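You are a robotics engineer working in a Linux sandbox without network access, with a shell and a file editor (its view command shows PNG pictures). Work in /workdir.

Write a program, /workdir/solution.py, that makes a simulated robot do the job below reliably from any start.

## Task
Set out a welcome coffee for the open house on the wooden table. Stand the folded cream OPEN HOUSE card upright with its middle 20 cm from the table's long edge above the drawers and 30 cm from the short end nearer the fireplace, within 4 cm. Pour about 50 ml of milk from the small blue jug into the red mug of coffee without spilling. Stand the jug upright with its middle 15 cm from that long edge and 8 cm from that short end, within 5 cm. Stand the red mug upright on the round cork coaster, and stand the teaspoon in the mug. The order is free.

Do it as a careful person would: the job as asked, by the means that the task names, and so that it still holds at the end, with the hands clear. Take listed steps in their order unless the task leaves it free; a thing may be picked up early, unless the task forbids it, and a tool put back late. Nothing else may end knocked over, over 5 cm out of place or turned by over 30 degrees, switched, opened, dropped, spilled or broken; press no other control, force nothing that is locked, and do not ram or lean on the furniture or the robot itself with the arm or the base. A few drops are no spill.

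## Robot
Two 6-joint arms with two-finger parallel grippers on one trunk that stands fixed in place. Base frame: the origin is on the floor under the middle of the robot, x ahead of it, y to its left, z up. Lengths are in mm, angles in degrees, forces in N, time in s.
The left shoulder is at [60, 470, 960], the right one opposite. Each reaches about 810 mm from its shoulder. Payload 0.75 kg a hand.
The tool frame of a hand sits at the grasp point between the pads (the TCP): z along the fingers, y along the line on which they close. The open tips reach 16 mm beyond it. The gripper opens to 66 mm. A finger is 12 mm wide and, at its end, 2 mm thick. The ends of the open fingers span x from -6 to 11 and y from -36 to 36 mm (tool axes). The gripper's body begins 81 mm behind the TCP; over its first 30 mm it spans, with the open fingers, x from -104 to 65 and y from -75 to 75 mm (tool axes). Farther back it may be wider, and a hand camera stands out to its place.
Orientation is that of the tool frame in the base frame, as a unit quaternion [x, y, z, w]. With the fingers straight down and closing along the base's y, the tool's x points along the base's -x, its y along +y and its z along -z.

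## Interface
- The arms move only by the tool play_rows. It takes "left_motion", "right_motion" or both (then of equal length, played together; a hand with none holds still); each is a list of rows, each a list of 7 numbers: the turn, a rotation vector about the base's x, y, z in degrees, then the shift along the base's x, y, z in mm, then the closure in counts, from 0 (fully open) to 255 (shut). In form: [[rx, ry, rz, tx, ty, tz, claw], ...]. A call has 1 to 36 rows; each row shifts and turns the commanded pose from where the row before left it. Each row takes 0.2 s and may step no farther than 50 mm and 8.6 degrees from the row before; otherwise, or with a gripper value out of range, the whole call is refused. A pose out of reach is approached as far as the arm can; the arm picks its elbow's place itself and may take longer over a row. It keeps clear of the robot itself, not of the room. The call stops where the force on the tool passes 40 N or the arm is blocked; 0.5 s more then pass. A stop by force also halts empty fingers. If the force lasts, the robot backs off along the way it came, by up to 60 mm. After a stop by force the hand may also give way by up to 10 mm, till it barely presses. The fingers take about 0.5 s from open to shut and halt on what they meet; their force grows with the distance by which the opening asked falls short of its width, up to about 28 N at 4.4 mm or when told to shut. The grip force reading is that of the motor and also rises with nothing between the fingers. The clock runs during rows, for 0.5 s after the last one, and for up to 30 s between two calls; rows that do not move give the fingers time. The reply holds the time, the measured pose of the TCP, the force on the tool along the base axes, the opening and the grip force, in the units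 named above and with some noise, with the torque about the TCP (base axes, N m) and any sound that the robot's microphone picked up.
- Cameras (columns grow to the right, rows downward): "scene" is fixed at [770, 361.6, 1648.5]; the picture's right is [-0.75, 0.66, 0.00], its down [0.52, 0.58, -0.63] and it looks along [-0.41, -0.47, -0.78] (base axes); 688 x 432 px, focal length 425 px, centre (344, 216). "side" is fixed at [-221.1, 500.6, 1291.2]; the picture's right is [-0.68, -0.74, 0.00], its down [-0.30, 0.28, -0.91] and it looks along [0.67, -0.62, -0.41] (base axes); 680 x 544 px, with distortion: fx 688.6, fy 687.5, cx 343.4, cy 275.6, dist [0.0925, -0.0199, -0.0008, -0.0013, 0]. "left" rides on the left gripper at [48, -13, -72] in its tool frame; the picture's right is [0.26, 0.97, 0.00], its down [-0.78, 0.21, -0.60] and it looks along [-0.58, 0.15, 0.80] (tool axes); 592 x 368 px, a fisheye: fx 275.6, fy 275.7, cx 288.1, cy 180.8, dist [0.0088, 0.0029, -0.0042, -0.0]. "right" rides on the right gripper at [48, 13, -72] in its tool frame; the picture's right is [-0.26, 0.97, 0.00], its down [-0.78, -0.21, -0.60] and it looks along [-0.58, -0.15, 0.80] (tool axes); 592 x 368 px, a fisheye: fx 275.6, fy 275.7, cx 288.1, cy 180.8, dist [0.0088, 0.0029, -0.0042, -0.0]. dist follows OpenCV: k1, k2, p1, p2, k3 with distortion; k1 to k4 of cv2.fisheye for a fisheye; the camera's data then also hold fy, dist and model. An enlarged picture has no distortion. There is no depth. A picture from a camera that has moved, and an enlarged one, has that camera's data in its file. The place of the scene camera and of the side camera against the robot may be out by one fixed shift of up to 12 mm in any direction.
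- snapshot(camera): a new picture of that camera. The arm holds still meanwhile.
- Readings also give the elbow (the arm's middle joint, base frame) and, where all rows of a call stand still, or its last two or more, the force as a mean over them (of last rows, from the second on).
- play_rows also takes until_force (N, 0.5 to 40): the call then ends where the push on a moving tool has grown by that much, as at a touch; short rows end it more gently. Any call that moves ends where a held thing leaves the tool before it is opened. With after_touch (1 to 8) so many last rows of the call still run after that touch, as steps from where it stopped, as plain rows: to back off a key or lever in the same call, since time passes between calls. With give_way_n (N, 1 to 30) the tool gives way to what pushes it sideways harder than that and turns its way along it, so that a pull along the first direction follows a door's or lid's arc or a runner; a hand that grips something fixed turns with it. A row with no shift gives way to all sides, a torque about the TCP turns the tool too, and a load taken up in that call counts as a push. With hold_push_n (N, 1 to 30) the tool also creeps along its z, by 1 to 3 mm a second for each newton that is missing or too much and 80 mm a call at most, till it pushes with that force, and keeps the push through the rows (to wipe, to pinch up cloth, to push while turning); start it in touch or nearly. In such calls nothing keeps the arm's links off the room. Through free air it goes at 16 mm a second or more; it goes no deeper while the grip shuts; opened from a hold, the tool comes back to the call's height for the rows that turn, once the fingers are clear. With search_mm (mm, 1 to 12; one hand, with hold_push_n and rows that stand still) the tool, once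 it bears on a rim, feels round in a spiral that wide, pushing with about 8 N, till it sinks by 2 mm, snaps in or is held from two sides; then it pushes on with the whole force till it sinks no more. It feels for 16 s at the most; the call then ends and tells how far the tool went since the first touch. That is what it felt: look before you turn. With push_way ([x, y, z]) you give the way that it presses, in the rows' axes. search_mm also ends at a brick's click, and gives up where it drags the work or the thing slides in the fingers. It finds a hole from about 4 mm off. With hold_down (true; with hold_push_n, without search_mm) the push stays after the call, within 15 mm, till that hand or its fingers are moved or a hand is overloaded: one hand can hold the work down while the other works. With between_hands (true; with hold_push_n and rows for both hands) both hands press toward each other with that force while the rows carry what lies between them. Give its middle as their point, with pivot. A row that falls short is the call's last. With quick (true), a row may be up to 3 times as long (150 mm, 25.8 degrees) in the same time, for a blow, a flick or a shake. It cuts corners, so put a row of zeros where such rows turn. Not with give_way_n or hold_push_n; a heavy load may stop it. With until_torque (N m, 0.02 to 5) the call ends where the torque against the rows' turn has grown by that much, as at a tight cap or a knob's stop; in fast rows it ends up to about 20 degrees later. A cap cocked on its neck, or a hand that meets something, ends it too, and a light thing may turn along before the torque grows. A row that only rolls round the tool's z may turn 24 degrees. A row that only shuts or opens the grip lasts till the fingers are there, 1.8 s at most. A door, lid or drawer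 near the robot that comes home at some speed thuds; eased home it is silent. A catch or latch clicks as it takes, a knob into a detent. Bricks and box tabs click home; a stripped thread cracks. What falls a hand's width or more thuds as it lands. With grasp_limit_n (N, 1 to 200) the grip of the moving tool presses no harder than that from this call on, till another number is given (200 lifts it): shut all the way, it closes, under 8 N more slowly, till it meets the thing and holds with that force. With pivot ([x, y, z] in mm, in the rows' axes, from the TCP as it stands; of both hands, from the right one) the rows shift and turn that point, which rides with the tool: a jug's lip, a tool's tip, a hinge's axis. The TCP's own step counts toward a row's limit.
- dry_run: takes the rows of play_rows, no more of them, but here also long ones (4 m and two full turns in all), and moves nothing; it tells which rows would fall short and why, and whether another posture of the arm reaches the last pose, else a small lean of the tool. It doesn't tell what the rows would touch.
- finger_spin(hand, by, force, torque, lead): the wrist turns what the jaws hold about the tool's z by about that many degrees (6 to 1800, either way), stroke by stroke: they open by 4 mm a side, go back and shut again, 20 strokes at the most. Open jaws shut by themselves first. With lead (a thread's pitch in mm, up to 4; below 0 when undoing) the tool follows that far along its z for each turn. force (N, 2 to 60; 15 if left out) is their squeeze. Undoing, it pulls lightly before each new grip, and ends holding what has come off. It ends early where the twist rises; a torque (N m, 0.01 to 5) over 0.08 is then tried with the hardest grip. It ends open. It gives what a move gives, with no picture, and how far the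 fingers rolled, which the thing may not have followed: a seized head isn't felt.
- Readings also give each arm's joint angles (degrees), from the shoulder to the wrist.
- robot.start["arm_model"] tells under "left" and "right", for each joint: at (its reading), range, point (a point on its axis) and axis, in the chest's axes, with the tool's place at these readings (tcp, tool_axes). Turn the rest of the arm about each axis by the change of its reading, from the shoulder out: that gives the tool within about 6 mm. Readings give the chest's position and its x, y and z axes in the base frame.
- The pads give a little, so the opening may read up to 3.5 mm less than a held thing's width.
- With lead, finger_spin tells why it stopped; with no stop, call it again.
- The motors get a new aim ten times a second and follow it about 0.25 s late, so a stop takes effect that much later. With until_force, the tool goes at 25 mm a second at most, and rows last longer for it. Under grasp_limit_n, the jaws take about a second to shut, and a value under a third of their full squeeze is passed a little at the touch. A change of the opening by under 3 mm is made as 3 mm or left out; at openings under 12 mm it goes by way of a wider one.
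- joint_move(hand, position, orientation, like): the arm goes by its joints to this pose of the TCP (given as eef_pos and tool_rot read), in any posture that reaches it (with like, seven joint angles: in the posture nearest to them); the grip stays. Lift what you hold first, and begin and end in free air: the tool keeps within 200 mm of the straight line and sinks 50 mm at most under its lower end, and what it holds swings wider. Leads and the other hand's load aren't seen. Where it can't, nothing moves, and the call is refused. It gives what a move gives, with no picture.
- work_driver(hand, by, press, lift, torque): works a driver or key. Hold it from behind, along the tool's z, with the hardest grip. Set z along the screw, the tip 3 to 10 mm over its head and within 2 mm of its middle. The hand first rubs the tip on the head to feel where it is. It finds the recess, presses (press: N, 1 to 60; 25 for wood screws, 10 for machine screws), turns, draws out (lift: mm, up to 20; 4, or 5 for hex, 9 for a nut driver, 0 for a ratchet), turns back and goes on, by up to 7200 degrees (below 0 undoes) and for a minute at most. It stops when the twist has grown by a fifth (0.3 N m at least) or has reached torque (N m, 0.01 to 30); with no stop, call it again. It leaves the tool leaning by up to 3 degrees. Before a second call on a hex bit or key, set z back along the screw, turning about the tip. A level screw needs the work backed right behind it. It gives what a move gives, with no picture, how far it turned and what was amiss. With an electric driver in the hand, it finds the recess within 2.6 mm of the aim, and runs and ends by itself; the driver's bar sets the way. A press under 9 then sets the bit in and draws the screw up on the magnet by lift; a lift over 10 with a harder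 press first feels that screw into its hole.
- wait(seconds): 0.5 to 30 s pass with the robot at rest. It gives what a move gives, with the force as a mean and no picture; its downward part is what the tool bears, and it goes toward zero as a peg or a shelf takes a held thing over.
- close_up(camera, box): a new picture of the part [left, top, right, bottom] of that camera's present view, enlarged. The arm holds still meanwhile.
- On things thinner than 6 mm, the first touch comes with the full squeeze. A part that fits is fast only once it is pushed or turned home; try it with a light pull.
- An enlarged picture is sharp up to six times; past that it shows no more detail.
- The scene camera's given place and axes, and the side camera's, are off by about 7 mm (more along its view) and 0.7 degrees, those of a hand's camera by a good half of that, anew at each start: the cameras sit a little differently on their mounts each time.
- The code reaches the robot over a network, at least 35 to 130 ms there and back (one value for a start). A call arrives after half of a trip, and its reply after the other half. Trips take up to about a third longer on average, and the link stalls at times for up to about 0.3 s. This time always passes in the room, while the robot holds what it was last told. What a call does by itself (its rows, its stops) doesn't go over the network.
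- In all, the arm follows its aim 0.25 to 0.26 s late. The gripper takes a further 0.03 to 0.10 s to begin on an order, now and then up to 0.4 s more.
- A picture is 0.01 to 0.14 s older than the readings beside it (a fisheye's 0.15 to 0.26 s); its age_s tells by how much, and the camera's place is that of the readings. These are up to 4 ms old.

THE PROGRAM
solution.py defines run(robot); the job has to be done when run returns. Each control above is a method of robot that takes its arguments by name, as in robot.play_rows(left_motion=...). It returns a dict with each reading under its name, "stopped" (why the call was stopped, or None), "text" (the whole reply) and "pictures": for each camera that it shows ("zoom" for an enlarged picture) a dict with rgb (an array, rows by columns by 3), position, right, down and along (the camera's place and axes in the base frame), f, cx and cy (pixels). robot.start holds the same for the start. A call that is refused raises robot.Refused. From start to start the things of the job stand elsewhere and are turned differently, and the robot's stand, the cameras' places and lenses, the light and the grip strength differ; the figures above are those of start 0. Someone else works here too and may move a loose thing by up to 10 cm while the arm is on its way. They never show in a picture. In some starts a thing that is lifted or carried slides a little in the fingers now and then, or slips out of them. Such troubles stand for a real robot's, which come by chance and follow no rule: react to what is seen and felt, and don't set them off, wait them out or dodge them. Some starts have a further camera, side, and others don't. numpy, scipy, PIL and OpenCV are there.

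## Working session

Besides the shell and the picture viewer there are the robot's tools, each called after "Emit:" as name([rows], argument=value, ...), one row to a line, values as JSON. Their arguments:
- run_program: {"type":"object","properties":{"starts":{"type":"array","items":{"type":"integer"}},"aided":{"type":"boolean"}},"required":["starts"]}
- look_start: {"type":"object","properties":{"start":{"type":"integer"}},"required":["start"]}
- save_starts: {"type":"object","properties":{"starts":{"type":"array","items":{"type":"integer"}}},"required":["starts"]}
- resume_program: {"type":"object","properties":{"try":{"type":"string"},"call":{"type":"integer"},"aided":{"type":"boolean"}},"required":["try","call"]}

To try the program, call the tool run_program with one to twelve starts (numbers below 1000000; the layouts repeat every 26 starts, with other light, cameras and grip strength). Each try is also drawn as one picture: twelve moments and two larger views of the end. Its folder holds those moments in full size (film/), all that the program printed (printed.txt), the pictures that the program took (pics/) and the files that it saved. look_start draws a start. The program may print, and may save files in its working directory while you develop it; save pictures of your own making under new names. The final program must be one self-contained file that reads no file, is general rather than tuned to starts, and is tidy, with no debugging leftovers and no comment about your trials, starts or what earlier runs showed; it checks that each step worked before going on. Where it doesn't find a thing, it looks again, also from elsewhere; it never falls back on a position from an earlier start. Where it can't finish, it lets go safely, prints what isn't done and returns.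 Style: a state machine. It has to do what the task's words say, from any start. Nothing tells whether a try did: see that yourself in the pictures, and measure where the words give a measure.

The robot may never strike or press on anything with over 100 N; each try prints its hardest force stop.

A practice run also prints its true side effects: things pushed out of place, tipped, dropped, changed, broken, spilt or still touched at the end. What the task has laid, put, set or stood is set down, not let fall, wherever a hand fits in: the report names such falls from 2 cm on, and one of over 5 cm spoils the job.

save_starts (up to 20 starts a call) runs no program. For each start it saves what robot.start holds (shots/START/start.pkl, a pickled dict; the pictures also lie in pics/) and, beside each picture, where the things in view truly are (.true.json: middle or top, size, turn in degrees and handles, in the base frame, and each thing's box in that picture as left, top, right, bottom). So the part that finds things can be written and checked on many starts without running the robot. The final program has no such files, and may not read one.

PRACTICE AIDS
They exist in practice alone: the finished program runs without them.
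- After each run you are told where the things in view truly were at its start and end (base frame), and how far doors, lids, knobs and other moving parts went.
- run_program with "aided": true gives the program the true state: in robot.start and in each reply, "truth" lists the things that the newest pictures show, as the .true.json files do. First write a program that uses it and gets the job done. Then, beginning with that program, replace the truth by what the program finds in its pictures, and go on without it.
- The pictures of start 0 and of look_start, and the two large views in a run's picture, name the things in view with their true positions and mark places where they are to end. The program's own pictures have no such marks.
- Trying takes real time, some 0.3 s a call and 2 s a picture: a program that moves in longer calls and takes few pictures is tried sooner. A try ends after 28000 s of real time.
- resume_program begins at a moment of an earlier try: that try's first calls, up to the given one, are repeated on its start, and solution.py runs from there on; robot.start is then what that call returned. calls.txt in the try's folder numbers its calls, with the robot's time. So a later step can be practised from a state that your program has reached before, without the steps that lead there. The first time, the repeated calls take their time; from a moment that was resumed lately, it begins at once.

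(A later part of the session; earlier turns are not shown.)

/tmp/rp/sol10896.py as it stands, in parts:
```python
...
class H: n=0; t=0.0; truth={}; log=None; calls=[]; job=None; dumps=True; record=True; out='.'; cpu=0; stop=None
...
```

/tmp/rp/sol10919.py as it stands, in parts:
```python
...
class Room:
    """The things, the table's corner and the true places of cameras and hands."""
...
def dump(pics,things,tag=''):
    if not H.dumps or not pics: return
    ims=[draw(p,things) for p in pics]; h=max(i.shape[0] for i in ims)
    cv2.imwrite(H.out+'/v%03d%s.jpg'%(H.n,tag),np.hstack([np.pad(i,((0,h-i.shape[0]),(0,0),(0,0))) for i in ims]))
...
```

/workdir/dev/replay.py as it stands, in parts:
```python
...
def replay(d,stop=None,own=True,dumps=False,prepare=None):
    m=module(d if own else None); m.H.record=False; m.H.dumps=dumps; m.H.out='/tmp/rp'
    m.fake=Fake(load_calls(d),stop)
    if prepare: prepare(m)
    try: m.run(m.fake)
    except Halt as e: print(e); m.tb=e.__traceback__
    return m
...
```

```bash
cd /workdir && cat src/60_plan.py src/65_grips.py
```

```text
# ----------------------------------------------------------------------------
# Planning: clearances, ways through the air and places to look from.
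# ----------------------------------------------------------------------------

HOVER, LIFT = 60.0, 20.0
# Distances from other things that must be kept, and that are ample: as a rule, and for fine work.
MARGINS, FINE_MARGINS = (6, 22), (3, 11)


def shortfall(value, least, enough):
    """A cost that is zero for a value that is enough, and forbids one under the least."""
    return np.where(value < least, np.inf, (np.maximum(enough - value, 0) / (enough - least)) ** 2)


def cheapest(options, refine, limit):
    """The best (cost, result) that `refine` makes of (lower bound, option) pairs, of which it tries only a few."""
    best = np.inf, None
    for k, (bound, option) in enumerate(sorted(options, key=first)):
        if bound >= best[0] - 0.03 or k >= (limit if best[1] else 5 * limit):
            break
        best = min(best, refine(option), key=first)
    return best


def clearance(points, obstacles):
    """The least distance of the points from the things."""
    least = 99.0
    for thing in obstacles:
        local = apply(inv(thing.T), points)
        near = local[((local - thing.shape.middle) ** 2).sum(-1) < (thing.shape.extent + 70) ** 2]
        if len(near):
            least = min(least, thing.shape.gap(near).min())
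    return least


def hand_clearance(room, poses, opening, ignore=()):
    """The least distance of the hand in these poses from the things, the trunk and the table."""
    palm = np.vstack([apply(T, PALM_POINTS) for T in poses])
    points = np.vstack([palm] + [apply(T, finger_points(round(opening))) for T in poses])
    obstacles = [t for t in room.things.values() if t not in ignore] + [room.slab]
    return min(clearance(points, obstacles), palm[:, 2].min() - TABLE_Z - 10)


def swept(arm, path):
    """Points of the space that an arm takes up along a joint path."""
    return np.vstack([arm.kinematics.skeleton(q) for q in path])


def arm_clearance(arm, q, points):
    """About how far an arm in a posture is from the other one, which is given by points."""
    return cdist(arm.kinematics.skeleton(q), points).min() - 80


def path_clearance(room, arm, path, opening, load, hold, touching=()):
    """The least distance from anything else along a joint path. `load` are the things that ride along, and
    `hold` is the pose in the room against which the hand holds them."""
    hands = [arm.tool(q) for q in path]
    gap = min(hand_clearance(room, hands, opening, load), arm_clearance(arm.other, arm.other.q, swept(arm, path[::2])))
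    if load:
        cloud = apply(inv(hold), np.vstack([t.cloud for t in load]))
        others = [t for t in room.things.values() if t not in load and t not in touching] + [room.slab]
        gap = min(gap, clearance(np.vstack([apply(T, cloud) for T in hands]), others))
    return gap


def joint_line(a, b, spacing=3.0):
    return np.linspace(a, b, int(np.abs(b - a).max() / spacing) + 2)


def travel(room, arm, goal):
    """Take a hand that holds nothing that could spill through the air to a posture."""
    start, load = arm.q, room.riding_on(arm.hand)
    if np.isnan(goal).any():
        raise Trouble(f"the {arm.name} arm cannot reach its aim")
    lowest = np.vstack([finger_points(round(arm.opening))] + [apply(inv(arm.hand.T), t.cloud) for t in load])

    def room_on(path):
        height = min(apply(arm.tool(q), lowest)[:, 2].min() for q in path) - TABLE_Z
        return min(height, path_clearance(room, arm, path, arm.opening, load, arm.hand.T))

    ways, at_start = [], room_on([start]) - 2
    enough = min(35, at_start, room_on([goal]) - 2)
    for up, down in sorted(itertools.product((0, 8, 18, 30), repeat=2), key=sum):
        corners = [start, start - [0, up, 0, 0, 0, 0], goal - [0, down, 0, 0, 0, 0], goal]
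        path = np.vstack([joint_line(a, b) for a, b in zip(corners, corners[1:])])
        ways.append((room_on(path), path))
        if ways[-1][0] >= enough:
            break
    gap, path = max(ways, key=first)
    if gap < min(3, at_start):
        raise Trouble(f"the {arm.name} arm finds no free way")
    arm.follow(path, 200)


def rest_posture(room, arm):
    """A posture beside the table in which the arm hides least from the fixed cameras."""
    places = [t.at for t in room.things.values()] + [room.middle]
    spots = np.vstack([at + square_grid(60, 30) + 40 * UP for at in places])

    def hidden(q):
        cost = 0.002 * abs(q[0] + 10)
        for name, weight in zip(room.fixed, (1.0, 0.5)):
            lens = Picture(room.lenses[name], room.cameras[name])
            lens.hide(arm.kinematics.bodies(arm.tool(q), q, FULL_OPENING))
            cost += weight * (1 - lens.read(lens.free, lens.project(spots)).mean())
        return cost

    return min((np.array([waist, shoulder, elbow, 0, 180 - shoulder - elbow, 0.0])
                for waist in (-34, -10, 12) for shoulder, elbow in ((-10, 92), (-32, 112))), key=hidden)


def viewpoints(arm, target, leeway, step=30):
    """Postures well over the table from which the hand's camera looks at a point, and the camera's places."""
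    turns = np.array([pose(tool_axes(rot(tilt * heading(toward)) @ -UP, heading(roll))) for tilt, toward, roll
                      in itertools.product((5, 20, 35, 50), range(0, 360, step), range(0, 360, 30))])
    sight = unit([-0.4, 0, 0.9])
    hands = np.concatenate([shifted(turns @ pose(None, -distance * sight - arm.camera.local[:3, 3]), target)
                            for distance in (290, 340, 400, 470, 550, 650)])
    lowest = (hands[:, 2, :3] @ np.vstack([PALM_POINTS, [0, 0, 16]]).T).min(1) + hands[:, 2, 3]
    postures = arm.solve(hands)
    good = (arm.kinematics.leeway(postures) > leeway) & (lowest > TABLE_Z + 180) & (np.abs(postures[:, 3]) < 60)
    return postures[good], (hands[good] @ arm.camera.local)[:, :3, 3]


def unlike_views(arm, target, count):
    """A few near viewpoints that differ as much as can be."""
    postures, eyes = viewpoints(arm, target, 20)
    if not len(postures):
        return []
    distances = np.linalg.norm(eyes - target, axis=1)
    postures = postures[distances < np.sort(distances)[:80].max() + 1]
    chosen = [arm.q]
    while len(chosen) <= count:
        gaps = np.linalg.norm((postures[:, None] - chosen) * [2, 2, 2, 1.5, 1.5, 0.6], axis=-1)
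        chosen.append(postures[gaps[:, 0].argmin() if len(chosen) == 1 else gaps[:, 1:].min(1).argmax()])
    return sorted(chosen[1:], key=lambda q: q[5])


def wall_in_sight(mug_at, eye, screens):
    """The share of the mug's far wall, at the height of the drink, that is seen from a place past convex screens."""
    wall = np.array([MUG_BORE * heading(bearing(eye - mug_at) + a) + 64 * UP for a in range(116, 245, 8)])
    sight = eye - mug_at - wall
    seen = np.linalg.norm((wall + sight * (MUG.height - wall[:, 2:]) / sight[:, 2:])[:, :2], axis=1) < MUG_BORE - 3
    axes = tool_axes(mug_at - eye, UP)

    def flat(points):
        view = (points - eye) @ axes
        return (view[:, :2] / np.maximum(view[:, 2:], 1) * length(eye - mug_at)).astype(np.float32)

    spots = flat(mug_at + wall).tolist()
    for screen in screens:
        hull = cv2.convexHull(flat(screen))
        seen &= [cv2.pointPolygonTest(hull, spot, True) < -3 for spot in spots]
    return seen.mean()


def lookout(room, arm, busy, screens, shunned):
    """The posture from which an arm best sees the level in the mug past `screens`, clear of the points `busy`
    that the other arm sweeps, and from another side than the bearings in `shunned`."""
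    mug = room.things["mug"]
    options = []
    for q, eye in zip(*viewpoints(arm, mug.at + 80 * UP, 10, step=15)):
        coarse = length(eye - mug.at) / 400 / max(length(unit(eye - mug.at)[:2]), 0.1)
        tried = sum(abs(wrap(bearing(eye - mug.at) - side)) < 20 for side in shunned)
        options.append((0.3 * coarse + 3 * (1 - wall_in_sight(mug.at, eye, screens)) + tried + abs(q[3]) / 300, q))

    def refine(option):
        cost, q = option
        return cost + shortfall(arm_clearance(arm, q, busy), 20, 45), [q]

    _, found = cheapest([(cost, (cost, q)) for cost, q in options], refine, len(options))
    return found[0] if found else arm.q


def reach_cost(arm, hands):
    """Plans made before a grasp keep some leeway for the thing to shift in the fingers."""
    return shortfall(arm.leeway(hands), 1.5 if arm.load else 3, 20)


def access_cost(arm, hands):
    """What it costs in nearness to the arm's limits to take or leave a thing with the hand in these poses."""
    return np.max([reach_cost(arm, T) for T in (hands, backed(hands, HOVER), shifted(hands, LIFT * UP))], axis=0)


def approach_cost(room, hand, grip, ignore):
    """What it costs in nearness to things for the open hand to come to a pose, or to leave it."""
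    gap = hand_clearance(room, [backed(hand, d) for d in (0, 20, 40, HOVER)], grip.opening, ignore)
    return shortfall(gap, *grip.margins)


def sweep_cost(room, arm, thing, grip, poses, touching, margins=MARGINS):
    """What it costs in nearness to things and to the arm's limits to move a held thing through poses."""
    path = arm.straight([T @ grip.held for T in poses], leeway=1, spacing=20)
    if path is None:
        return np.inf
    gap = path_clearance(room, arm, path, grip.opening, room.riding_on(thing), thing.T @ grip.held, touching)
    return shortfall(gap, *margins) + shortfall(arm.kinematics.leeway(path).min(), 1, 18)


def carry_way(room, arm, thing, grip, start, end):
    """The cheapest way for an upright thing, as low over the table as it can be: (cost, poses)."""
    aside = np.cross(unit((end - start)[:3, 3] * [1, 1, 0]), UP)
    # A wide turn may have to go the long way round, for the wrist's sake.
    spins = (0, 180) if abs(wrap(yaw_of(end) - yaw_of(start))) > 60 else (0,)
    options = []

    def raised(T, height):
        return shifted(T, UP * max(0, TABLE_Z + height - apply(T, thing.shape.cloud)[:, 2].min()))

    for height in (LIFT, 35, 75, 120):
        a, b = raised(start, height), raised(end, height)
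        for detour, spin in itertools.product((0, 45, -45, 90, -90, 140, -140), spins):
            middle = shifted(blend(a, b, 0.5) @ pose(rot_z(spin)), aside * detour)
            beyond = room.beyond_free_area(middle[:3, 3]) * (detour != 0)
            if beyond < 1.5 * height:
                cost = (height - LIFT) / 30 + abs(detour) / 250 + beyond / 100 + spin / 900
                options.append((cost, (cost, [a, middle, b] + [end] * int(b[2, 3] > end[2, 3] + 2))))

    def refine(option):
        cost, poses = option
        return cost + sweep_cost(room, arm, thing, grip, poses, [room.things.get("coaster")]), poses

    return cheapest(options, refine, len(options))


class Aim:
    """What is to be done with a held thing: a choice of moves, each a row of its poses with a cost. It is let go
    after the move unless another aim follows. Without `level` it may take any way to the move's beginning."""

    def __init__(self, moves, costs, touching=(), margins=MARGINS, level=True, then=None):
        self.moves, self.costs = np.asarray(moves), np.asarray(costs, float)
        self.touching, self.margins, self.level, self.then = touching, margins, level, then

    def bounds(self, arm, held):
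        """A lower bound on the cost of each move, for each of many poses of the hand on the thing."""
        hands = self.moves @ held[:, None, None]
        reach = reach_cost(arm, hands).max(-1)
        if self.then:
            return self.costs + reach + self.then.bounds(arm, held).min(1, keepdims=True)
        return self.costs + np.maximum(reach, reach_cost(arm, backed(hands[:, :, -1], HOVER)))

    def plan(self, room, arm, thing, grip, start, limit=8):
        """Choose a move and the way to it: (cost, (index of the move, way))."""
        costs = self.bounds(arm, grip.held[None])[0]
        if self.level:
            costs = costs + np.abs(wrap(yaw_of(self.moves[:, 0]) - yaw_of(start))) / 400

        def refine(k):
            move = self.moves[k]
            cost, way = costs[k] + sweep_cost(room, arm, thing, grip, move, self.touching, self.margins), None
            if cost < np.inf and self.then:
                counted = self.then.bounds(arm, grip.held[None]).min()
                cost += self.then.plan(room, arm, thing, grip, move[0], 2)[0] - counted
            elif cost < np.inf:
                cost += approach_cost(room, move[-1] @ grip.held, grip, room.riding_on(thing))
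            if cost < np.inf and self.level:
                extra, way = carry_way(room, arm, thing, grip, start, move[0])
                cost += extra
            return cost, (k, way)

        return cheapest(zip(costs, itertools.count()), refine, limit)


def plan_pick(room, thing, grips, aim, limit=8):
    """Choose an arm and a grip that also suit the aim: (cost, (arm, grip, index of the move, way))."""
    options = []
    for arm in room.arms:
        costs = access_cost(arm, thing.T @ np.array([grip.T for grip in grips]))
        for grip, cost in zip(grips, costs):
            if cost < np.inf:
                cost += grip.cost + approach_cost(room, thing.T @ grip.T, grip, [thing])
            if cost < np.inf:
                options.append((cost + aim.bounds(arm, grip.held[None]).min(), (cost, arm, grip)))

    def refine(option):
        cost, arm, grip = option
        extra, choice = aim.plan(room, arm, thing, grip, thing.T @ grip.T @ inv(grip.held), 3)
        return cost + extra, choice and (arm, grip, *choice)

    return cheapest(options, refine, limit)


def prospects(room, poses, grips, aim):
    """A lower bound on the cost of picking a thing up in each of the poses and going on to the aim."""
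    hands, held = np.array([grip.T for grip in grips]), np.array([grip.held for grip in grips])
    own = np.array([grip.cost for grip in grips])
    costs = [access_cost(arm, poses[:, None] @ hands) + own + aim.bounds(arm, held).min(1) for arm in room.arms]
    return np.min(costs, axis=(0, 2))


# ----------------------------------------------------------------------------
# Where the things are held, and the moves that are made with them.
# ----------------------------------------------------------------------------

# The hand's pose in the thing's frame as it closes and once it holds, the opening before the grasp,
# the range of openings that hold, the limit of the squeeze, a cost, and the margins to other things.
Grip = collections.namedtuple("Grip", "T held opening widths force cost margins", defaults=[MARGINS])
FINGER_TIPS = np.array([3.2, 0, 16])


def tips_apart(A, B):
    """How far the finger tips are apart in two poses of the hand."""
    return length(apply(A, FINGER_TIPS) - apply(B, FINGER_TIPS))


def pinch(point, slant, side, at=FINGER_TIPS):
    """The hand closing along y and leaning toward x, with the spot `at` of its fingers on a point."""
    R = tool_axes(rot_y(slant) @ -UP, np.array([side, 0.0, 0]))
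    return pose(R, point - R @ at)


def rim_grips(radius, height, turns, slants, sag):
    """One finger inside a vessel and one outside, at these bearings from its handle. Once it is lifted,
    the vessel's far side sinks by the angle `sag`."""
    grips = []
    for turn, slant, side in itertools.product(turns, slants, (1, -1)):
        tips = pose(rot_z(turn + 90)) @ pose(None, [0, -radius, height])
        hand = pinch([-0.18 * slant, 0, 0], slant, side)
        grips.append(Grip(tips @ hand, tips @ pose(rot_x(sag)) @ hand, 26, (2, 9), 200, abs(slant) / 80))
    return grips


def mug_grips(level):
    return rim_grips(37, max(74, level + 7), range(50, 311, 20), (0, 15, -15, 30, -30), 1.6)


def jug_grips():
    return rim_grips(28.3, 74, (40, -40), (0, 10, -10, 20, -20), -2.8)


def card_grips():
    """Gently, over the ridge. A hand that comes a little from the side tips the card into line with itself."""
    def hand(slant, roll, side):
        return pose(rot_x(roll), [0, 0, 37]) @ pinch([0, 0, -3], slant, side)

    grips = []
    for slant, roll, side in itertools.product((0, 15, -15, 28, -28, 40, -40, 50, -50), (0, 10, -10, 20, -20), (1, -1)):
        cost = (slant / 70) ** 2 + abs(roll) / 20
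        grips.append(Grip(hand(slant, roll, side), hand(slant, roll / 5, side), 40, (3, 30), 7, cost))
    return grips


def spoon_grips():
    """With the tips down on the table, best near the end of the handle. Where room is short they open less."""
    grips = []
    for x, slant, side in itertools.product((98, 106, 88, 72, 55), (34, 28, 20, 10, 0), (1, -1)):
        T = pinch([x, 0, 0], slant, side, (8.1 if side > 0 else -1.7, 0, 16))
        cost = abs(slant - 20) / 60 + abs(x - 98) / 25
        grips.append(Grip(T, T, 23, (2.5, 13), 200, cost, FINE_MARGINS))
        grips.append(Grip(T, T, 15, (2.5, 13), 200, cost + 0.5, (1.5, 11)))
    return grips


def setting(room, name, poses, costs, support=None):
    """The aim of standing a thing in one of the poses, which cost more the nearer they are to other things."""
    thing = room.things[name]
    others = [t for t in room.things.values() if t is not support and not t.rides_on(thing)]
    clouds = np.vstack([t.cloud for t in others] + [np.zeros((1, 3))])
    trials = [Thing(SHAPES[name], T) for T in poses]
    gaps = np.array([min(clearance(trial.cloud, others), clearance(clouds, [trial])) for trial in trials])
    moves = [[shifted(T, LIFT * UP), T] for T in poses]
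    return Aim(moves, costs + shortfall(gaps, *MARGINS), touching=list(room.things.values()), level=name != "spoon")


def dipping(room):
    """The aim of lowering the spoon through the middle of the mug's mouth, best leaning toward the mug's handle."""
    mug, moves, costs = room.things["mug"], [], []
    for turn, slope in itertools.product(range(0, 360, 10), (26, 16)):
        centred = mug.T @ spoon_in_mug(turn, slope, 0)
        moves.append([shifted(centred, 112 * UP), shifted(centred, 55 * UP), mug.T @ spoon_in_mug(turn, slope, 24)])
        costs.append(abs(wrap(turn)) / 200 + (26 - slope) / 20)
    return Aim(moves, costs, touching=[mug], margins=FINE_MARGINS, level=False)


SIDES, TILTS = np.arange(0, 360, 10), (0, 15, 30, 45, 60, 75, 88)


def tilted_jug(mug_at, side, tilt):
    """The jug's pose when it is tilted over a mug, coming from the bearing `side`."""
    R = rot_z(side) @ rot_y(-tilt)
    out = np.interp(tilt, (0, 15, 30, 60), (54, 35, 19, 17))
    above = np.interp(tilt, (0, 15, 30, 45, 60), (24, 32, 38, 20, 15))
    return pose(R, mug_at + out * heading(side) + (MUG.height + above) * UP - R @ JUG_LIP)


def beside_cost(turns):
    """What it costs to bring the jug to a side of the mug that is so many degrees from its handle or the spoon."""
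    return 4 * shortfall(np.abs(wrap(turns)), -1, 110)


def pouring(mug_at, costs, then):
    """The aim of tilting the jug over the mug from one of the sides."""
    moves = [[tilted_jug(mug_at, side, tilt) for tilt in TILTS] for side in SIDES]
    return Aim(moves, costs, margins=FINE_MARGINS, then=then)


def pouring_screens(arm, jug, held, mug):
    """The convex bodies that may hide the inside of the mug while the jug is in this pose."""
    body = apply(jug, JUG.body[0].points[::2, ::3].reshape(-1, 3))
    return [body[body[:, 2] > mug.at[2] + MUG.height - 5]] + arm.kinematics.bodies(jug @ held, arm.solve(jug @ held), 4)
```

```bash
cd /workdir && cat dev/hooks.py dev/replay.py dev/show.sh dev/ed.py; ls runs | tail -30
```

```text
# ======================= development hooks (never in the final program) =======================
import pickle, time, traceback, os
np.set_printoptions(precision=1, suppress=True, linewidth=220)
NAMES={'jug':'milk jug','mug':'mug','card':'open house sign','coaster':'coaster','spoon':'teaspoon'}
class H: n=0; t=0.0; truth={}; log=None; calls=[]; job=None; dumps=True; record=True; out='.'; cpu=0; stop=None
def say(*a):
    if H.log is None: H.log=open(H.out+'/log.txt','w')
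    print('[%3d %5.0f]'%(H.n,H.t),*a,file=H.log,flush=True)
def true_pose(n,t):
    c=np.array(t['centre']); y=t['yaw']
    if n=='mug': c=c-18.6*heading(y)
    if n=='jug': c=c-18.9*heading(y)
    if n=='spoon': c=c+48*heading(y); y+=180
    return standing(c,y,t['foot_top_z'][0])
def draw(pic,things,mask=True):
    im=np.clip(pic.rgb[:,:,::-1],0,255).astype(np.uint8).copy()
    if mask: im[pic.free<0.5]=im[pic.free<0.5]*0.85+[25,0,25]
    for t in things:
        for k,p,n in t.outline(pic.eye):
            u=np.round(pic.project(p)).astype(int); ok=(u>=0).all(1)&(u[:,0]<im.shape[1])&(u[:,1]<im.shape[0])
            im[u[ok,1],u[ok,0]]=(0,255,0)
    return im
def dump(pics,things,tag=''):
    if not H.dumps or not pics: return
    ims=[draw(p,things) for p in pics]; h=max(i.shape[0] for i in ims)
    cv2.imwrite(H.out+'/v%03d%s.jpg'%(H.n,tag),np.hstack([np.pad(i,((0,h-i.shape[0]),(0,0),(0,0))) for i in ims]))
def errs(room):
    out=''
    for n,t in room.things.items():
        if NAMES[n] in H.truth and t.parent is room.table:
            T=true_pose(n,H.truth[NAMES[n]]); out+=' %s(%.0f %.0f %.0f)'%(n[:3],*(t.at-T[:3,3])[:2],wrap((t.yaw-bearing(T[:3,0]))*360/max(t.shape.turns,1))*t.shape.turns/360)
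    return out
def _pack(reply):
    r={k:v for k,v in reply.items() if k!='pictures'}
    r['pictures']={c:{**d,'rgb':cv2.imencode('.png',np.asarray(d['rgb'],np.uint8),[cv2.IMWRITE_PNG_COMPRESSION,1])[1]} for c,d in (reply.get('pictures') or {}).items()}
    return r
def _rec(x):
    with open('calls.pkl','ab') as f: pickle.dump(x,f)
class _Spy:
    def __init__(s,robot):
        s._r=robot; s.start=robot.start; s.Refused=robot.Refused
        if H.record: _rec(('start',{},_pack(robot.start)))
        s._see(robot.start)
    def _see(s,reply):
        H.t=reply.get('t',H.t)
        for t in reply.get('truth') or []:
            if 'centre' in t: H.truth[t['name']]=t
    def __getattr__(s,control):
        def call(**a):
            try: reply=getattr(s._r,control)(**a)
            except s.Refused as e:
                H.record and _rec((control,a,str(e))); say('REFUSED',control,e); raise
            H.n+=1; s._see(reply)
            if H.record: _rec((control,a,_pack(reply)))
            extra=[k for k in reply if 'sound' in k or 'heard' in k]
            if reply.get('stopped') or extra or 'out of reach' in reply['text']: say('REPLY',control,reply.get('stopped'),[(k,reply[k]) for k in extra],reply['text'][:200] if 'out of reach' in reply['text'] else '')
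            return reply
        return call
def _wrap(owner,name):
    old=getattr(owner,name) if owner is not None else globals()[name]
    def deco(f):
        @functools.wraps(old)
        def new(*a,**k): return f(old,*a,**k)
        if owner is None: globals()[name]=new
        else: setattr(owner,name,new)
    return deco
def _state(old,job):
    e=job.errand; say('==',old.__name__,e.name if e else '','cpu %.0f'%(time.process_time()-H.cpu))
    try: return old(job)
    except Trouble as t: say('TROUBLE',t); raise
for _n in 'survey inspect search find_table choose check post_lookout approach grasp lift carry pour straighten lower put_down release withdraw recover sink finish report'.split():
    if hasattr(Job,_n): _wrap(Job,_n)(_state)
@_wrap(None,'adjust')
def _(old,belief,pictures,things,*a,**k):
    cov,shares=old(belief,pictures,things,*a,**k); H.shares=dict(zip(things,shares)); return cov,shares
@_wrap(Room,'fit')
def _(old,room,pictures):
    cov,v=old(room,pictures)
    say('  fit',' '.join('%s%s:%s'%(n[:3],{True:'+',False:'!',None:'?'}[v[n]],','.join('%.1f/%.1f'%tuple(x) for x in H.shares[room.things[n]].sum(0))) for n in v)); return cov,v
@_wrap(Room,'observe')
def _(old,room,arms,*a,**k):
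    before={n:t.local for n,t in room.things.items()}
    pics=old(room,arms,*a,**k); dump(pics,room.things.values())
    held=''.join(' HELD %s slid %s lean %.1f low %.1f w %.1f'%(n,twist_between(before[n],t.local),lean(t.T),t.cloud[:,2].min()-TABLE_Z,arm.opening) for n,t in room.things.items() for arm in room.arms if t.parent is arm.hand)
    e=H.job.errand
    if held and e: held+=' tips %.1f'%tips_apart(e.hold,e.grip.held)
    say('  obs',''.join(a.name[0] for a in arms),errs(room),'hand',*[a.hand.value for a in arms],held,'missing %s'%room.missing if room.missing else ''); return pics
@_wrap(Room,'seek')
def _(old,room,name,pictures):
    t=room.things[name]; T=t.T; s0=sum(agreement(p,t,np.zeros((1,6)))[0] for p in pictures); r=old(room,name,pictures)
    say('  seek',name,r,'%.2f -> %.2f'%(s0,sum(agreement(p,t,np.zeros((1,6)))[0] for p in pictures)),twist_between(T,t.T),'lean %.1f z %.1f'%(lean(t.T),t.at[2]-TABLE_Z)); return r
@_wrap(Room,'seek_spoon_in_mug')
def _(old,room,pictures):
    old(room,pictures); s=room.things.get('spoon')
    if s is not None and s.shape is DIPPED_SPOON:
        say('  dipped turn %.0f slope %.0f'%(bearing(s.local[:3,0]),90-lean(s.local)),np.array([100*handle_shows(p,s.T[None])[0] for p in pictures]),'spoon' in room.sighted)
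@_wrap(Room,'calibrate_mount')
def _(old,room,arm,pictures):
    r=old(room,arm,pictures); say('  mount',arm.name,r,arm.camera.value,list(H.shares.values())[0][...,0].ravel()); return r
@_wrap(None,'find_corner')
def _(old,pictures,inside,blockers):
    t0=time.process_time(); score,T=old(pictures,inside,blockers); out=''
    if T is not None:
        out='at %s yaw %.1f'%(T[:2,3],yaw_of(T))
        c=H.job.room.things.get('coaster')
        if c: out+=' coaster at %s'%(apply(inv(T),c.at)[:2]*[1,-1])
    say('  corner %.2f'%score,out,'%d pictures %.0f s'%(len(pictures),time.process_time()-t0)); return score,T
@_wrap(None,'waterline')
def _(old,picture,mug,blockers):
    s=old(picture,mug,blockers); H.lev.append((picture,s)); return s
@_wrap(Room,'level')
def _(old,room,arm,low,high):
    H.lev=[]; level=None
    try: level=old(room,arm,low,high); return level
    finally:
        say('  level',level and round(level,2),'in %.1f..%.1f'%(low,high),' '.join('%.1f:%.2f'%(LEVELS[s.argmax()],s.max()) for p,s in H.lev),'tilt %.1f'%H.job.milk.tilt); dump([p for p,s in H.lev],[],'lev')
@_wrap(Job,'next_errand')
def _(old,job,waiting):
    t0=time.process_time(); e=old(job,waiting)
    if e: say('  errand',e.name,e.arm.name,e.aim.func.__name__,'hand lean %.0f'%(180-lean(e.grip.T)),'at',e.grip.T[:3,3],'leeway %.0f'%e.arm.leeway(e.thing.T@e.grip.T),'move',e.move,'%.0f s'%(time.process_time()-t0))
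    return e
@_wrap(Job,'__init__')
def _(old,job,robot):
    H.job=job; old(job,robot)
@_wrap(Arm,'set_fingers')
def _(old,arm,*a,**k):
    old(arm,*a,**k); say('  fingers',a,'->',arm.opening)
@_wrap(Arm,'go')
def _(old,arm,poses,*a,**k):
    n=H.n; old(arm,poses,*a,**k); say('  go %d calls, off'%(H.n-n),twist_between(poses[-1],arm.hand.T),'lead',arm.lead[:,1:3].T.ravel())
@_wrap(None,'run')
def _(old,robot):
    H.cpu=time.process_time()
    try: old(_Spy(robot))
    except Exception as e:
        if type(e).__name__!='Halt': say('CRASH',traceback.format_exc())
        raise
    finally:
        job=H.job
        if job and job.room.corner is not None:
            say('END poured %.1f'%job.milk.poured,' '.join('%s%s'%(n,job.room.measures(t.at)) for n,t in job.room.things.items()))
"""replay a recorded try offline: replay(dir, stop) -> module with H.job; solution = current src (+hooks) or the run's own"""
import pickle, types, sys, glob, os, cv2, numpy as np
class Halt(Exception): pass
class Refused(Exception): pass
def unpack(r):
    r=dict(r); r['pictures']={c:{**d,'rgb':cv2.imdecode(d['rgb'],1)} for c,d in r['pictures'].items()}; return r
def load_calls(d):
    out=[]
    with open(d+'/calls.pkl','rb') as f:
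        while True:
            try: out.append(pickle.load(f))
            except EOFError: return out[0] if isinstance(out[0],list) else out
class Fake:
    Refused=Refused
    def __init__(s,calls,stop): s.calls=calls; s.k=0; s.stop=stop; s.start=unpack(calls[0][2])
    def __getattr__(s,control):
        def call(**a):
            if s.k+1>=len(s.calls) or s.stop is not None and s.k>=s.stop: raise Halt('stop at %d'%s.k)
            c,args,reply=s.calls[s.k+1]
            if c!=control or args.get('camera')!=a.get('camera'): raise Halt('diverged at %d: %s %s, recorded %s %s'%(s.k+1,control,a.get('camera'),c,args.get('camera')))
            s.k+=1
            if isinstance(reply,str): raise Refused(reply)
            return unpack(reply)
        return call
def module(d=None):
    src=open(d+'/solution.py').read() if d else ''.join(open(f).read() for f in sorted(glob.glob('/workdir/src/*.py')))+open('/workdir/dev/hooks.py').read()
    m=types.ModuleType('sol'); sys.modules['sol']=m; os.makedirs('/tmp/rp',exist_ok=True); name='/tmp/rp/sol%d.py'%os.getpid(); open(name,'w').write(src); exec(compile(src,name,'exec'),m.__dict__); return m
def replay(d,stop=None,own=True,dumps=False,prepare=None):
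    m=module(d if own else None); m.H.record=False; m.H.dumps=dumps; m.H.out='/tmp/rp'
    m.fake=Fake(load_calls(d),stop)
    if prepare: prepare(m)
    try: m.run(m.fake)
    except Halt as e: print(e); m.tb=e.__traceback__
    return m
def frames(m):
    tb=m.tb; out={}
    while tb: out[tb.tb_frame.f_code.co_name]=tb.tb_frame.f_locals; tb=tb.tb_next
    return out
#!/bin/bash
# show.sh dir from to : compact log
awk -v a=${2:-0} -v b=${3:-99999} '{n=substr($0,2)+0; if(n>=a&&n<=b)print}' /workdir/runs/$1/log.txt | grep -v "${4:-^$}" | sed 's/ hand \(\[[^]]*\] *\)*/ /; s/ lead \[[^]]*\]//; s/  */ /g; s/\[ /[/g; s/ \]/]/g' | cut -c1-210
def sub(path,old,new):
    path='/workdir/'+(path if '/' in path else 'src/'+path); s=open(path).read(); assert s.count(old)==1,(path,s.count(old),old); open(path,'w').write(s.replace(old,new))
def between(path,start,end,new):
    path='/workdir/'+(path if '/' in path else 'src/'+path); s=open(path).read(); assert s.count(start)==1,(path,s.count(start),start); a=s.index(start); b=s.index(end,a+len(start)) if end else len(s); open(path,'w').write(s[:a]+new+s[b:])
020_start59
020_start63
020_start68
022_start218
022_start224
022_start52
022_start54
022_start63
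022_start68
023_start213
023_start218
023_start222
023_start225
023_start227
023_start52
024_start266
024_start268
024_start269
024_start278
024_start280
024_start281
025_start269
026_start261
026_start263
026_start264
026_start267
026_start269
026_start283
026_start284
026_start285
```

```bash
cd /workdir && dev/show.sh 026_start284 0 260 'go ' | head -120; ls runs/026_start284 | head -40
```

```text
[0 0] == survey cpu 0
[6 10] fit car+:0.7/0.7,0.9/1.0 coa+:1.9/2.0 jug+:1.5/1.8,1.7/1.8 mug!:1.5/1.9,2.0/2.0,0.5/1.6
[8 10] seek mug True 0.98 -> 1.04 [-0. -0. 168. 0. 0. 0.1] lean 0.0 z 0.0
[10 10] fit car+:0.7/0.7,0.9/1.0 coa+:1.9/2.0 jug+:1.4/1.8,1.7/1.8 mug+:1.5/1.9,2.0/2.0,0.9/2.0
[10 10] obs missing {'spoon'}
[16 29] mount left True [0.2 -0. -0.1 1.2 0.6 -4.1] [0.9 1. 1. 0.6 1. 0.7]
[21 35] fit car+:0.9/1.0,0.9/1.0 coa+:2.2/2.2 jug+:2.3/2.8,2.5/2.8 mug+:2.0/2.5,2.2/2.2,0.9/2.0
[21 35] obs l missing {'spoon'}
[26 42] fit car+:1.3/1.4,0.9/1.0 coa+:2.8/2.9 jug+:1.8/2.1,1.7/1.8 mug+:2.0/2.8,2.8/2.9,0.9/3.0
[26 42] obs l missing {'spoon'}
[31 50] fit car+:1.0/1.0,0.9/1.0 coa+:2.8/3.0 jug+:1.6/1.9,1.9/2.2 mug+:2.0/2.7,2.5/2.5,0.9/2.0
[31 50] obs l missing {'spoon'}
[36 58] fit car+:1.0/1.0,0.9/1.0 coa+:2.9/3.0 jug+:1.8/2.3,2.5/2.8 mug+:2.2/2.9,2.9/2.9,0.9/2.3
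[36 58] obs l missing {'spoon'}
[43 77] mount right True [0.2 -0.1 -0.4 -1.7 -2. -4.4] [1. 0.1 0.5 1. 0. 1.]
[48 82] fit car+:0.7/0.7,1.9/2.0 coa+:2.4/2.5 jug+:1.7/2.0,2.3/2.6 mug+:2.2/2.9,3.0/3.0,1.0/3.0
[48 82] obs r missing {'spoon'}
[53 89] fit car+:1.7/1.7,0.9/1.0 coa+:2.4/2.5 jug+:1.9/2.3,2.2/2.3 mug+:2.1/2.9,2.6/3.0,1.0/3.0
[53 89] obs r missing {'spoon'}
[58 94] fit car+:1.6/1.7,0.9/1.0 coa+:2.0/2.5 jug+:2.4/2.8,2.4/2.6 mug+:2.1/2.9,2.7/3.0,1.0/3.0
[58 94] obs r missing {'spoon'}
[63 102] fit car+:1.4/1.7,1.6/2.0 coa+:2.9/3.0 jug+:2.3/2.8,2.7/2.8 mug+:2.2/2.9,3.0/3.0,1.0/3.0
[63 102] obs r missing {'spoon'}
[66 107] == inspect cpu 39
[68 107] fit car+:0.7/0.7,0.9/1.0 coa+:1.9/2.0 jug+:1.5/1.8,1.7/1.8 mug!:1.5/1.9,2.0/2.0,0.1/0.7 spo+:1.8/2.0,2.0/2.0
[70 107] seek mug True 0.96 -> 1.02 [-0. -0. 178.5 0. 0. 0.1] lean 0.0 z -0.0
[72 107] fit car+:0.7/0.7,0.9/1.0 coa+:1.9/2.0 jug+:1.5/1.8,1.7/1.8 mug+:1.5/1.9,2.0/2.0,0.9/2.0 spo+:1.9/2.0,1.9/2.0
[72 107] obs 
[72 107] == choose cpu 42
[72 107] == find_table cpu 42
[74 107] corner 1.51 at [187.4 191.2] yaw 44.8 coaster at [190.4 179.4] 10 pictures 11 s
[74 107] == choose cpu 53
[74 107] errand spoon left aim lean 20 at [101.9 0. 15.6] leeway 22 move 4 0 s
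[74 107] == approach spoon cpu 53
[75 147] fingers (23,) -> 23.2
[80 152] fit car+:0.7/0.7,0.9/1.0 coa+:2.3/2.4 jug+:1.6/1.8,1.7/1.8 mug+:1.6/2.1,2.0/2.0,0.9/2.0 spo+:1.8/2.0,2.8/2.8
[80 152] obs l 
[89 160] fit car+:0.7/0.7,0.9/1.0 coa+:2.2/2.3 jug+:1.5/1.8,1.7/1.8 mug+:1.5/2.0,2.0/2.0,0.9/2.0 spo+:1.4/1.5,2.4/2.4
[89 160] obs l 
[100 170] fit car+:0.7/0.7,0.9/1.0 coa+:1.7/1.9 jug+:1.5/1.8,1.7/1.8 mug+:1.5/1.9,2.0/2.0,0.9/2.0 spo+:0.9/1.0,1.9/1.9
[100 170] obs l 
[100 170] == grasp spoon cpu 54
[102 174] fingers (0, 200) -> 8.1
[102 174] == lift spoon cpu 54
[108 178] fit car+:0.7/0.8,0.9/1.0 coa+:2.2/2.3 jug+:1.5/1.8,1.7/1.8 mug+:1.5/2.0,2.0/2.0,0.9/2.0 spo+:1.1/1.1
[108 178] obs l HELD spoon slid [3.6 0.1 1.9 -0.2 0.4 -0.8] lean 4.4 low 19.5 w 8.1 tips 1.8 
[108 178] == carry spoon cpu 55
[114 185] fit car+:0.6/0.7,0.9/1.0 coa+:1.9/2.0 jug+:1.5/1.8,1.3/1.8 mug+:1.3/1.9,1.9/2.0,0.8/2.0 spo+:1.4/1.6
[114 185] obs l HELD spoon slid [-1.4 -1.8 -1.5 -0.2 -1.2 4.1] lean 66.1 low 112.4 w 8.1 tips 3.3 
[114 185] == lower spoon cpu 55
[129 203] fit car+:0.6/0.6,0.9/1.0 coa+:2.2/2.4 jug+:1.2/1.4,1.0/1.0 mug+:1.5/1.9,1.5/1.6,0.9/1.6 spo?:0.2/0.2
[129 203] obs l HELD spoon slid [0.5 0.7 0.1 -1.8 -0.7 0.8] lean 63.5 low 3.5 w 8.1 tips 4.0 
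[129 203] == release spoon cpu 56
[130 205] fingers (23, 200) -> 23.2
[130 205] == withdraw spoon cpu 56
[135 209] fit car+:0.7/0.7,0.9/1.0 coa+:2.5/2.6 jug+:1.3/1.6,1.7/1.7 mug+:1.5/2.0,1.9/2.0,0.9/1.7
[135 209] dipped turn 7 slope 31 [77.7 0. 23.7] False
[135 209] obs l 
[135 209] == inspect spoon cpu 56
[138 214] fit car+:0.6/0.7,0.9/1.0 coa+:1.9/2.0 jug+:1.5/1.8,1.7/1.8 mug+:1.5/1.9,1.9/2.0,0.9/2.0
[138 214] obs 
[138 214] == choose cpu 57
[138 214] errand mug left aside_aim lean 0 at [-9.6 35.9 90.] leeway 35 move 394 16 s
[138 214] == approach mug cpu 74
[139 232] fingers (26,) -> 26.4
[144 237] fit car+:0.9/1.0,0.9/1.0 coa+:2.6/2.7 jug+:1.5/1.8,1.3/1.4 mug+:2.1/2.8,2.6/2.7,0.9/2.0
[144 237] obs l 
[152 244] fit car+:0.7/0.7,0.9/1.0 coa+:2.5/2.6 jug+:1.4/1.6,1.1/1.1 mug+:2.1/2.6,2.4/2.4,0.9/1.5
[152 244] obs l 
[158 248] fit car+:0.5/0.5,0.9/1.0 coa+:2.4/2.5 jug+:1.2/1.5,1.1/1.1 mug+:2.0/2.4,1.9/1.9,0.9/1.0
[158 248] obs l 
[158 248] == grasp mug cpu 76
[159 250] fingers (0, 200) -> 3.7
[159 250] == lift mug cpu 76
[166 256] fit car+:0.7/0.7,0.9/1.0 coa+:2.5/2.6 jug+:1.3/1.7,1.1/1.1 mug+:1.9/2.3,1.7/1.8,1.0/1.6
[166 256] obs l HELD mug slid [0.6 0.2 -0.1 -1.3 -0.8 -0.7] lean 1.5 low 18.5 w 3.7 tips 0.8 
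[166 256] == carry mug cpu 76
[173 265] fit car+:1.7/1.8,0.9/1.0 coa+:1.1/1.2 jug+:1.7/2.0,1.9/2.0 mug!:1.7/2.4,1.7/1.9,0.1/1.0
[173 265] seek mug True 0.85 -> 0.93 [-1. -1.7 0. 1. -0.6 -0.] lean 2.3 z 19.0
[175 265] fit car+:1.7/1.7,0.9/1.0 coa+:1.0/1.2 jug+:1.7/2.0,1.9/2.0 mug!:1.7/2.3,1.6/1.7,0.3/1.3
[175 265] obs l HELD mug slid [0. 0. 0. 0. 0. 0.] lean 0.8 low 19.2 w 3.7 tips 0.8 
[183 275] fit car+:1.0/1.0,0.9/1.0 coa+:1.8/1.8 jug+:2.0/2.4,2.0/2.1 mug!:1.9/2.3,1.6/1.8,0.0/1.0
[183 275] seek mug True 0.97 -> 1.04 [0. 0. 0. -0. -0. -2.] lean 0.2 z 18.5
[185 275] fit car+:1.0/1.0,0.9/1.0 coa+:1.8/1.8 jug+:2.0/2.4,2.0/2.1 mug!:1.9/2.3,1.6/1.8,0.0/1.0
[185 275] obs l HELD mug slid [0. 0. 0. 0. 0. 0.] lean 0.3 low 21.1 w 3.7 tips 0.8 
[185 275] == lower mug cpu 81
[200 292] fit car+:1.0/1.0,0.9/1.0 coa+:1.9/1.9 jug+:1.9/2.3,2.0/2.2 mug!:1.8/2.3,1.7/1.8,0.0/1.0
[200 292] seek mug True 0.99 -> 1.04 [0. 0. 0. -0. -0. -2.] lean 0.1 z -1.2
[202 292] fit car+:1.0/1.0,0.9/1.0 coa+:1.9/1.9 jug+:2.0/2.3,2.0/2.2 mug!:1.8/2.3,1.6/1.8,0.0/1.0
[202 292] obs l HELD mug slid [0. 0. 0. 0. 0. 0.] lean 0.2 low 1.0 w 3.7 tips 0.8 
[202 292] == release mug cpu 84
[203 295] fingers (26, 200) -> 25.7
[203 295] == withdraw mug cpu 84
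[208 299] fit car+:1.0/1.0,0.9/1.0 coa+:2.0/2.0 jug+:2.4/2.9,2.5/2.8 mug!:1.9/2.6,2.5/2.7,0.0/1.0
[210 299] seek mug True 1.14 -> 1.19 [0. -0. 161.5 0. -0. -0.1] lean 0.0 z -0.0
[212 299] fit car+:1.0/1.0,0.9/1.0 coa+:2.0/2.0 jug+:2.4/2.9,2.5/2.8 mug+:1.9/2.6,2.5/2.7,1.1/1.1
[212 299] obs l 
[212 299] == inspect mug cpu 87
[215 305] fit car+:1.0/1.0,1.0/1.0 coa+:1.9/1.9 jug+:1.7/2.0,1.9/2.0 mug+:1.4/2.0,1.8/2.0,1.0/1.0
[215 305] obs 
[215 305] == choose cpu 88
[215 305] errand card left aim lean 30 at [4.7 2.2 49.4] leeway 12 move 6 0 s
[215 305] == approach card cpu 88
[216 308] fingers (40,) -> 39.7
[221 313] fit car+:1.7/1.8,0.9/1.0 coa+:1.4/1.4 jug+:1.7/2.0,1.5/1.6 mug+:0.5/0.7,0.6/0.6,0.1/0.2
[221 313] obs l 
[233 325] fit car+:1.6/1.6,0.8/0.9 coa+:1.2/1.2 jug+:1.5/1.8,1.1/1.1 mug+:0.5/0.5,0.4/0.5,0.0/0.0
[233 325] obs l 
[243 334] fit car+:1.5/1.5,0.7/0.7 coa+:0.8/0.8 jug+:1.4/1.7,1.0/1.0 mug+:0.5/0.6,0.5/0.5,0.0/0.0
[243 334] obs l 
[243 334] == grasp card cpu 90
[244 337] fingers (0, 7) -> 18.9
[244 337] == lift card cpu 90
[251 342] fit car+:1.4/1.4,0.7/0.8 coa+:1.2/1.2 jug+:1.4/1.7,1.0/1.1 mug+:0.5/0.5,0.3/0.4,0.0/0.0
[251 342] obs l HELD card slid [6.2 -0.1 -3.3 -1. -5.4 -1.8] lean 0.5 low 18.7 w 18.9 tips 1.2 
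[251 342] == carry card cpu 90
[257 348] fit car+:1.4/1.4,0.7/0.7 coa+:1.2/1.2 jug+:1.7/2.0,1.8/1.9 mug+:0.8/1.0,0.7/0.7,0.3/0.3
[257 348] obs l HELD card slid [0.2 0. 0. -0.1 -0. 0.2] lean 0.1 low 17.9 w 18.9 tips 1.2 
calls.pkl
calls.txt
film
film.png
log.txt
pics
printed.txt
solution.py
v010.jpg
v021.jpg
v026.jpg
v031.jpg
v036.jpg
v048.jpg
v053.jpg
v058.jpg
v063.jpg
v072.jpg
v080.jpg
v089.jpg
v100.jpg
v108.jpg
v114.jpg
v129.jpg
v135.jpg
v138.jpg
v144.jpg
v152.jpg
v158.jpg
v166.jpg
v175.jpg
v185.jpg
v202.jpg
v212.jpg
v215.jpg
v221.jpg
v233.jpg
v243.jpg
v251.jpg
v257.jpg
```

```bash
cd /workdir && python -c "
import cv2
im=cv2.imread('runs/026_start284/v063.jpg'); print(im.shape)
cv2.imwrite('/tmp/a.png',im)"
```

```text
(545, 1960, 3)
```

View /tmp/a.png

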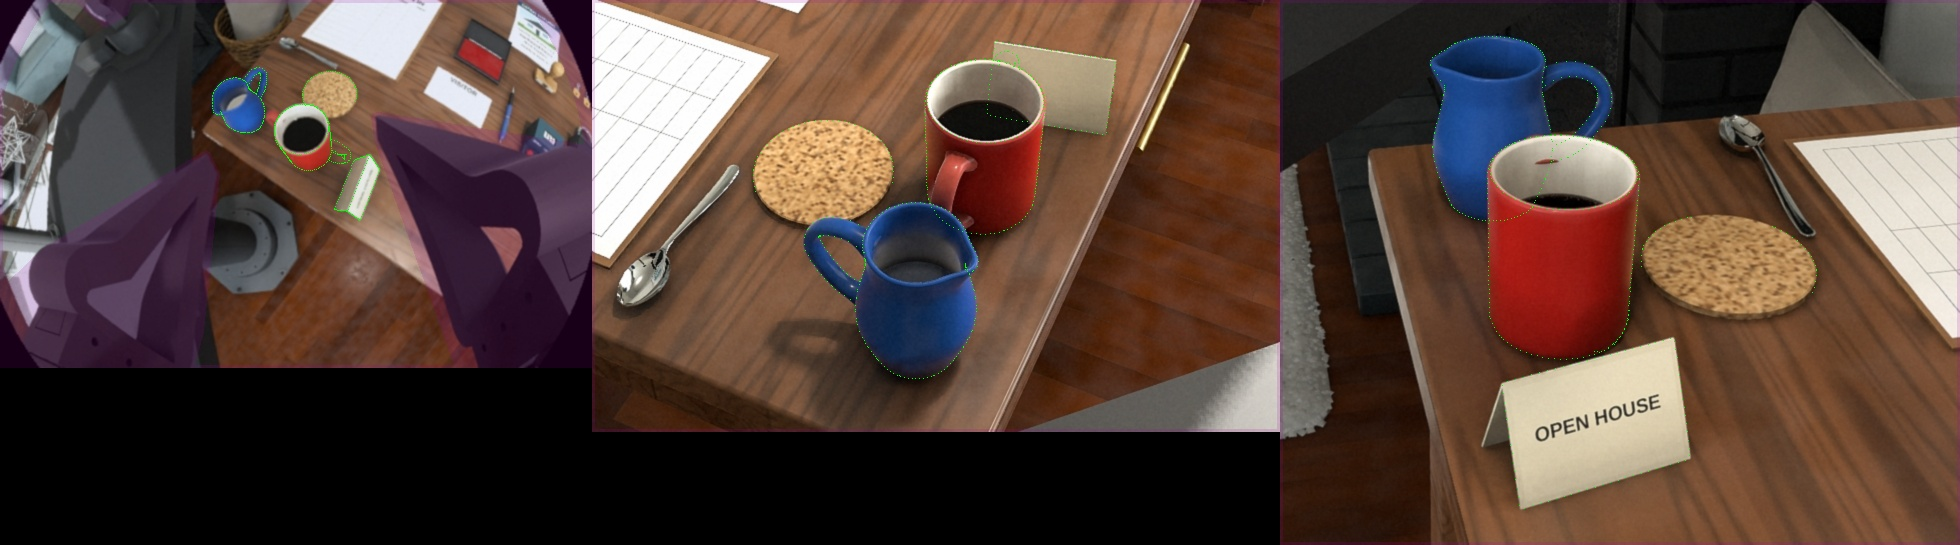

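```bash
cd /workdir/dev && nproc && free -g | head -2 && cat > t_yaw.py <<'EOF'
"""gather what every observe saw in recorded runs: /tmp/obs/<run>.pkl"""
import sys, os, pickle, numpy as np, cv2
from replay import *
d=sys.argv[1]; out=[]
def prepare(m):
    old=m.Room.observe
    def new(room,arms,*a,**k):
        pics=old(room,arms,*a,**k)
        e=m.H.job.errand
        out.append(dict(n=m.H.n,near=len(arms),errand=e and e.name,sighted=set(room.sighted),missing=set(room.missing),
            things={n:(t.T,'table' if t.parent is room.table else 'mug' if t.parent is room.things.get('mug') else 'hand') for n,t in room.things.items()},
            pics=[dict(rgb=cv2.imencode('.png',np.clip(np.round(p.rgb),0,255).astype(np.uint8),[cv2.IMWRITE_PNG_COMPRESSION,1])[1],free=cv2.imencode('.png',(p.free*255).astype(np.uint8))[1],T=p.T,focal=p.focal,centre=p.centre,model=p.model,dist=p.dist) for p in pics]))
        return pics
    m.Room.observe=new
m=replay('../runs/'+d,own=True,prepare=prepare)
os.makedirs('/tmp/obs',exist_ok=True); pickle.dump(out,open('/tmp/obs/%s.pkl'%d,'wb')); print(d,len(out))
EOF
df -h /tmp | tail -1; time (ls ../runs | grep -E '^02[346]_' | OMP_NUM_THREADS=1 xargs -P $(nproc) -n1 timeout 550 python t_yaw.py)
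```

```text
2
               total        used        free      shared  buff/cache   available
Mem:               3           0           3           0           0           3
/dev/vda        252G   13G   69G  16% /
The coffee is set out (52 ml of milk)
023_start218 78
The coffee is set out (51 ml of milk)
023_start213 76
things are not where they were
lift: the left arm was stopped: stopped in row 8 (left hand): the held thing left the tool; the commanded pose is now the measured one
The coffee is set out (53 ml of milk)
023_start222 76
carry: the left arm was stopped: stopped in row 7 (left hand): the held thing left the tool; the commanded pose is now the measured one
carry: the left arm was stopped: stopped in row 7 (left hand): the held thing left the tool; the commanded pose is now the measured one
The coffee is set out (51 ml of milk)
023_start225 98
The coffee is set out (51 ml of milk)
023_start227 66
Still running in the background as job /tmp/bash_jobs.1000/4f1e79e2ac95 (pid 11604).
```

```bash
cd /workdir && cp -r src /tmp/src_026 && for d in runs/024_* runs/026_*; do echo $d $(grep -a ' level ' $d/log.txt | sed 's/.*level \([0-9.None]*\) .*tilt \([0-9.]*\)/\2:\1/' | tr '\n' ' '); done
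```

```text
runs/024_start266 0.0:61.01 40.0:60.99 45.0:61.12 50.0:61.08 55.0:61.08 60.0:61.06 65.0:64.33 70.0:69.71 73.3:72.76 74.3:73.87 0.0:73.97
runs/024_start268 0.0:61.15 40.0:61.04 45.0:61.05 50.0:61.03 55.0:61.07 60.0:61.02 65.0:65.72 70.0:70.85 72.5:72.57 73.5:74.14 0.0:74.24
runs/024_start269
runs/024_start278 0.0:61.19 40.0:61.15 45.0:61.15 50.0:61.14 55.0:61.12 60.0:61.17 65.0:67.12 70.0:72.34 71.2:73.33 0.0:73.35
runs/024_start280 0.0:61.28 40.0:61.16 45.0:61.14 50.0:61.18 55.0:61.18 60.0:62.15 65.0:68.84 69.3:73.08 70.3:74.33 0.0:74.56
runs/024_start281 0.0:61.09 40.0:61.12 45.0:61.24 50.0:61.26 55.0:61.26 60.0:64.15 65.0:69.15 68.8:74.97 0.0:75.15
runs/026_start261 0.0:61.25 40.0:61.14 45.0:61.19 50.0:61.21 55.0:61.13 60.0:63.38 65.0:67.64 70.0:75.05 0.0:75.48
runs/026_start263 0.0:61.23 40.0:61.13 45.0:60.98 50.0:60.96 55.0:60.94 60.0:60.92 65.0:63.02 70.0:68.51 74.5:72.56 75.6:73.25 0.0:73.61
runs/026_start264 0.0:61.08 40.0:61.48 45.0:61.44 50.0:61.46 55.0:61.53 60.0:61.86 65.0:68.49 69.4:73.91 0.0:73.99
runs/026_start267 0.0:61.04 40.0:61.24 45.0:61.23 50.0:61.24 55.0:61.2 60.0:61.23 65.0:66.59 70.0:71.54 71.8:73.75 0.0:73.87
runs/026_start269 0.0:61.0 0.0:61.13 40.0:61.24 45.0:61.47 50.0:61.49 55.0:61.51 60.0:61.51 65.0:64.99 70.0:70.11 73.0:72.89 74.0:73.63 0.0:73.46
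runs/026_start283 0.0:61.09 40.0:61.09 45.0:61.13 50.0:61.08 55.0:61.13 60.0:61.14 65.0:66.02 70.0:70.36 72.8:73.2 0.0:73.38
runs/026_start284 0.0:61.31 40.0:61.3 45.0:61.35 50.0:61.39 55.0:61.4 60.0:61.39 65.0:64.3 70.0:69.75 73.5:72.94 74.5:73.97 0.0:74.03
runs/026_start285 0.0:61.02 40.0:61.14 45.0:61.11 50.0:61.19 55.0:61.12 60.0:61.1 65.0:65.64 70.0:70.86 72.3:73.47 0.0:73.6
```

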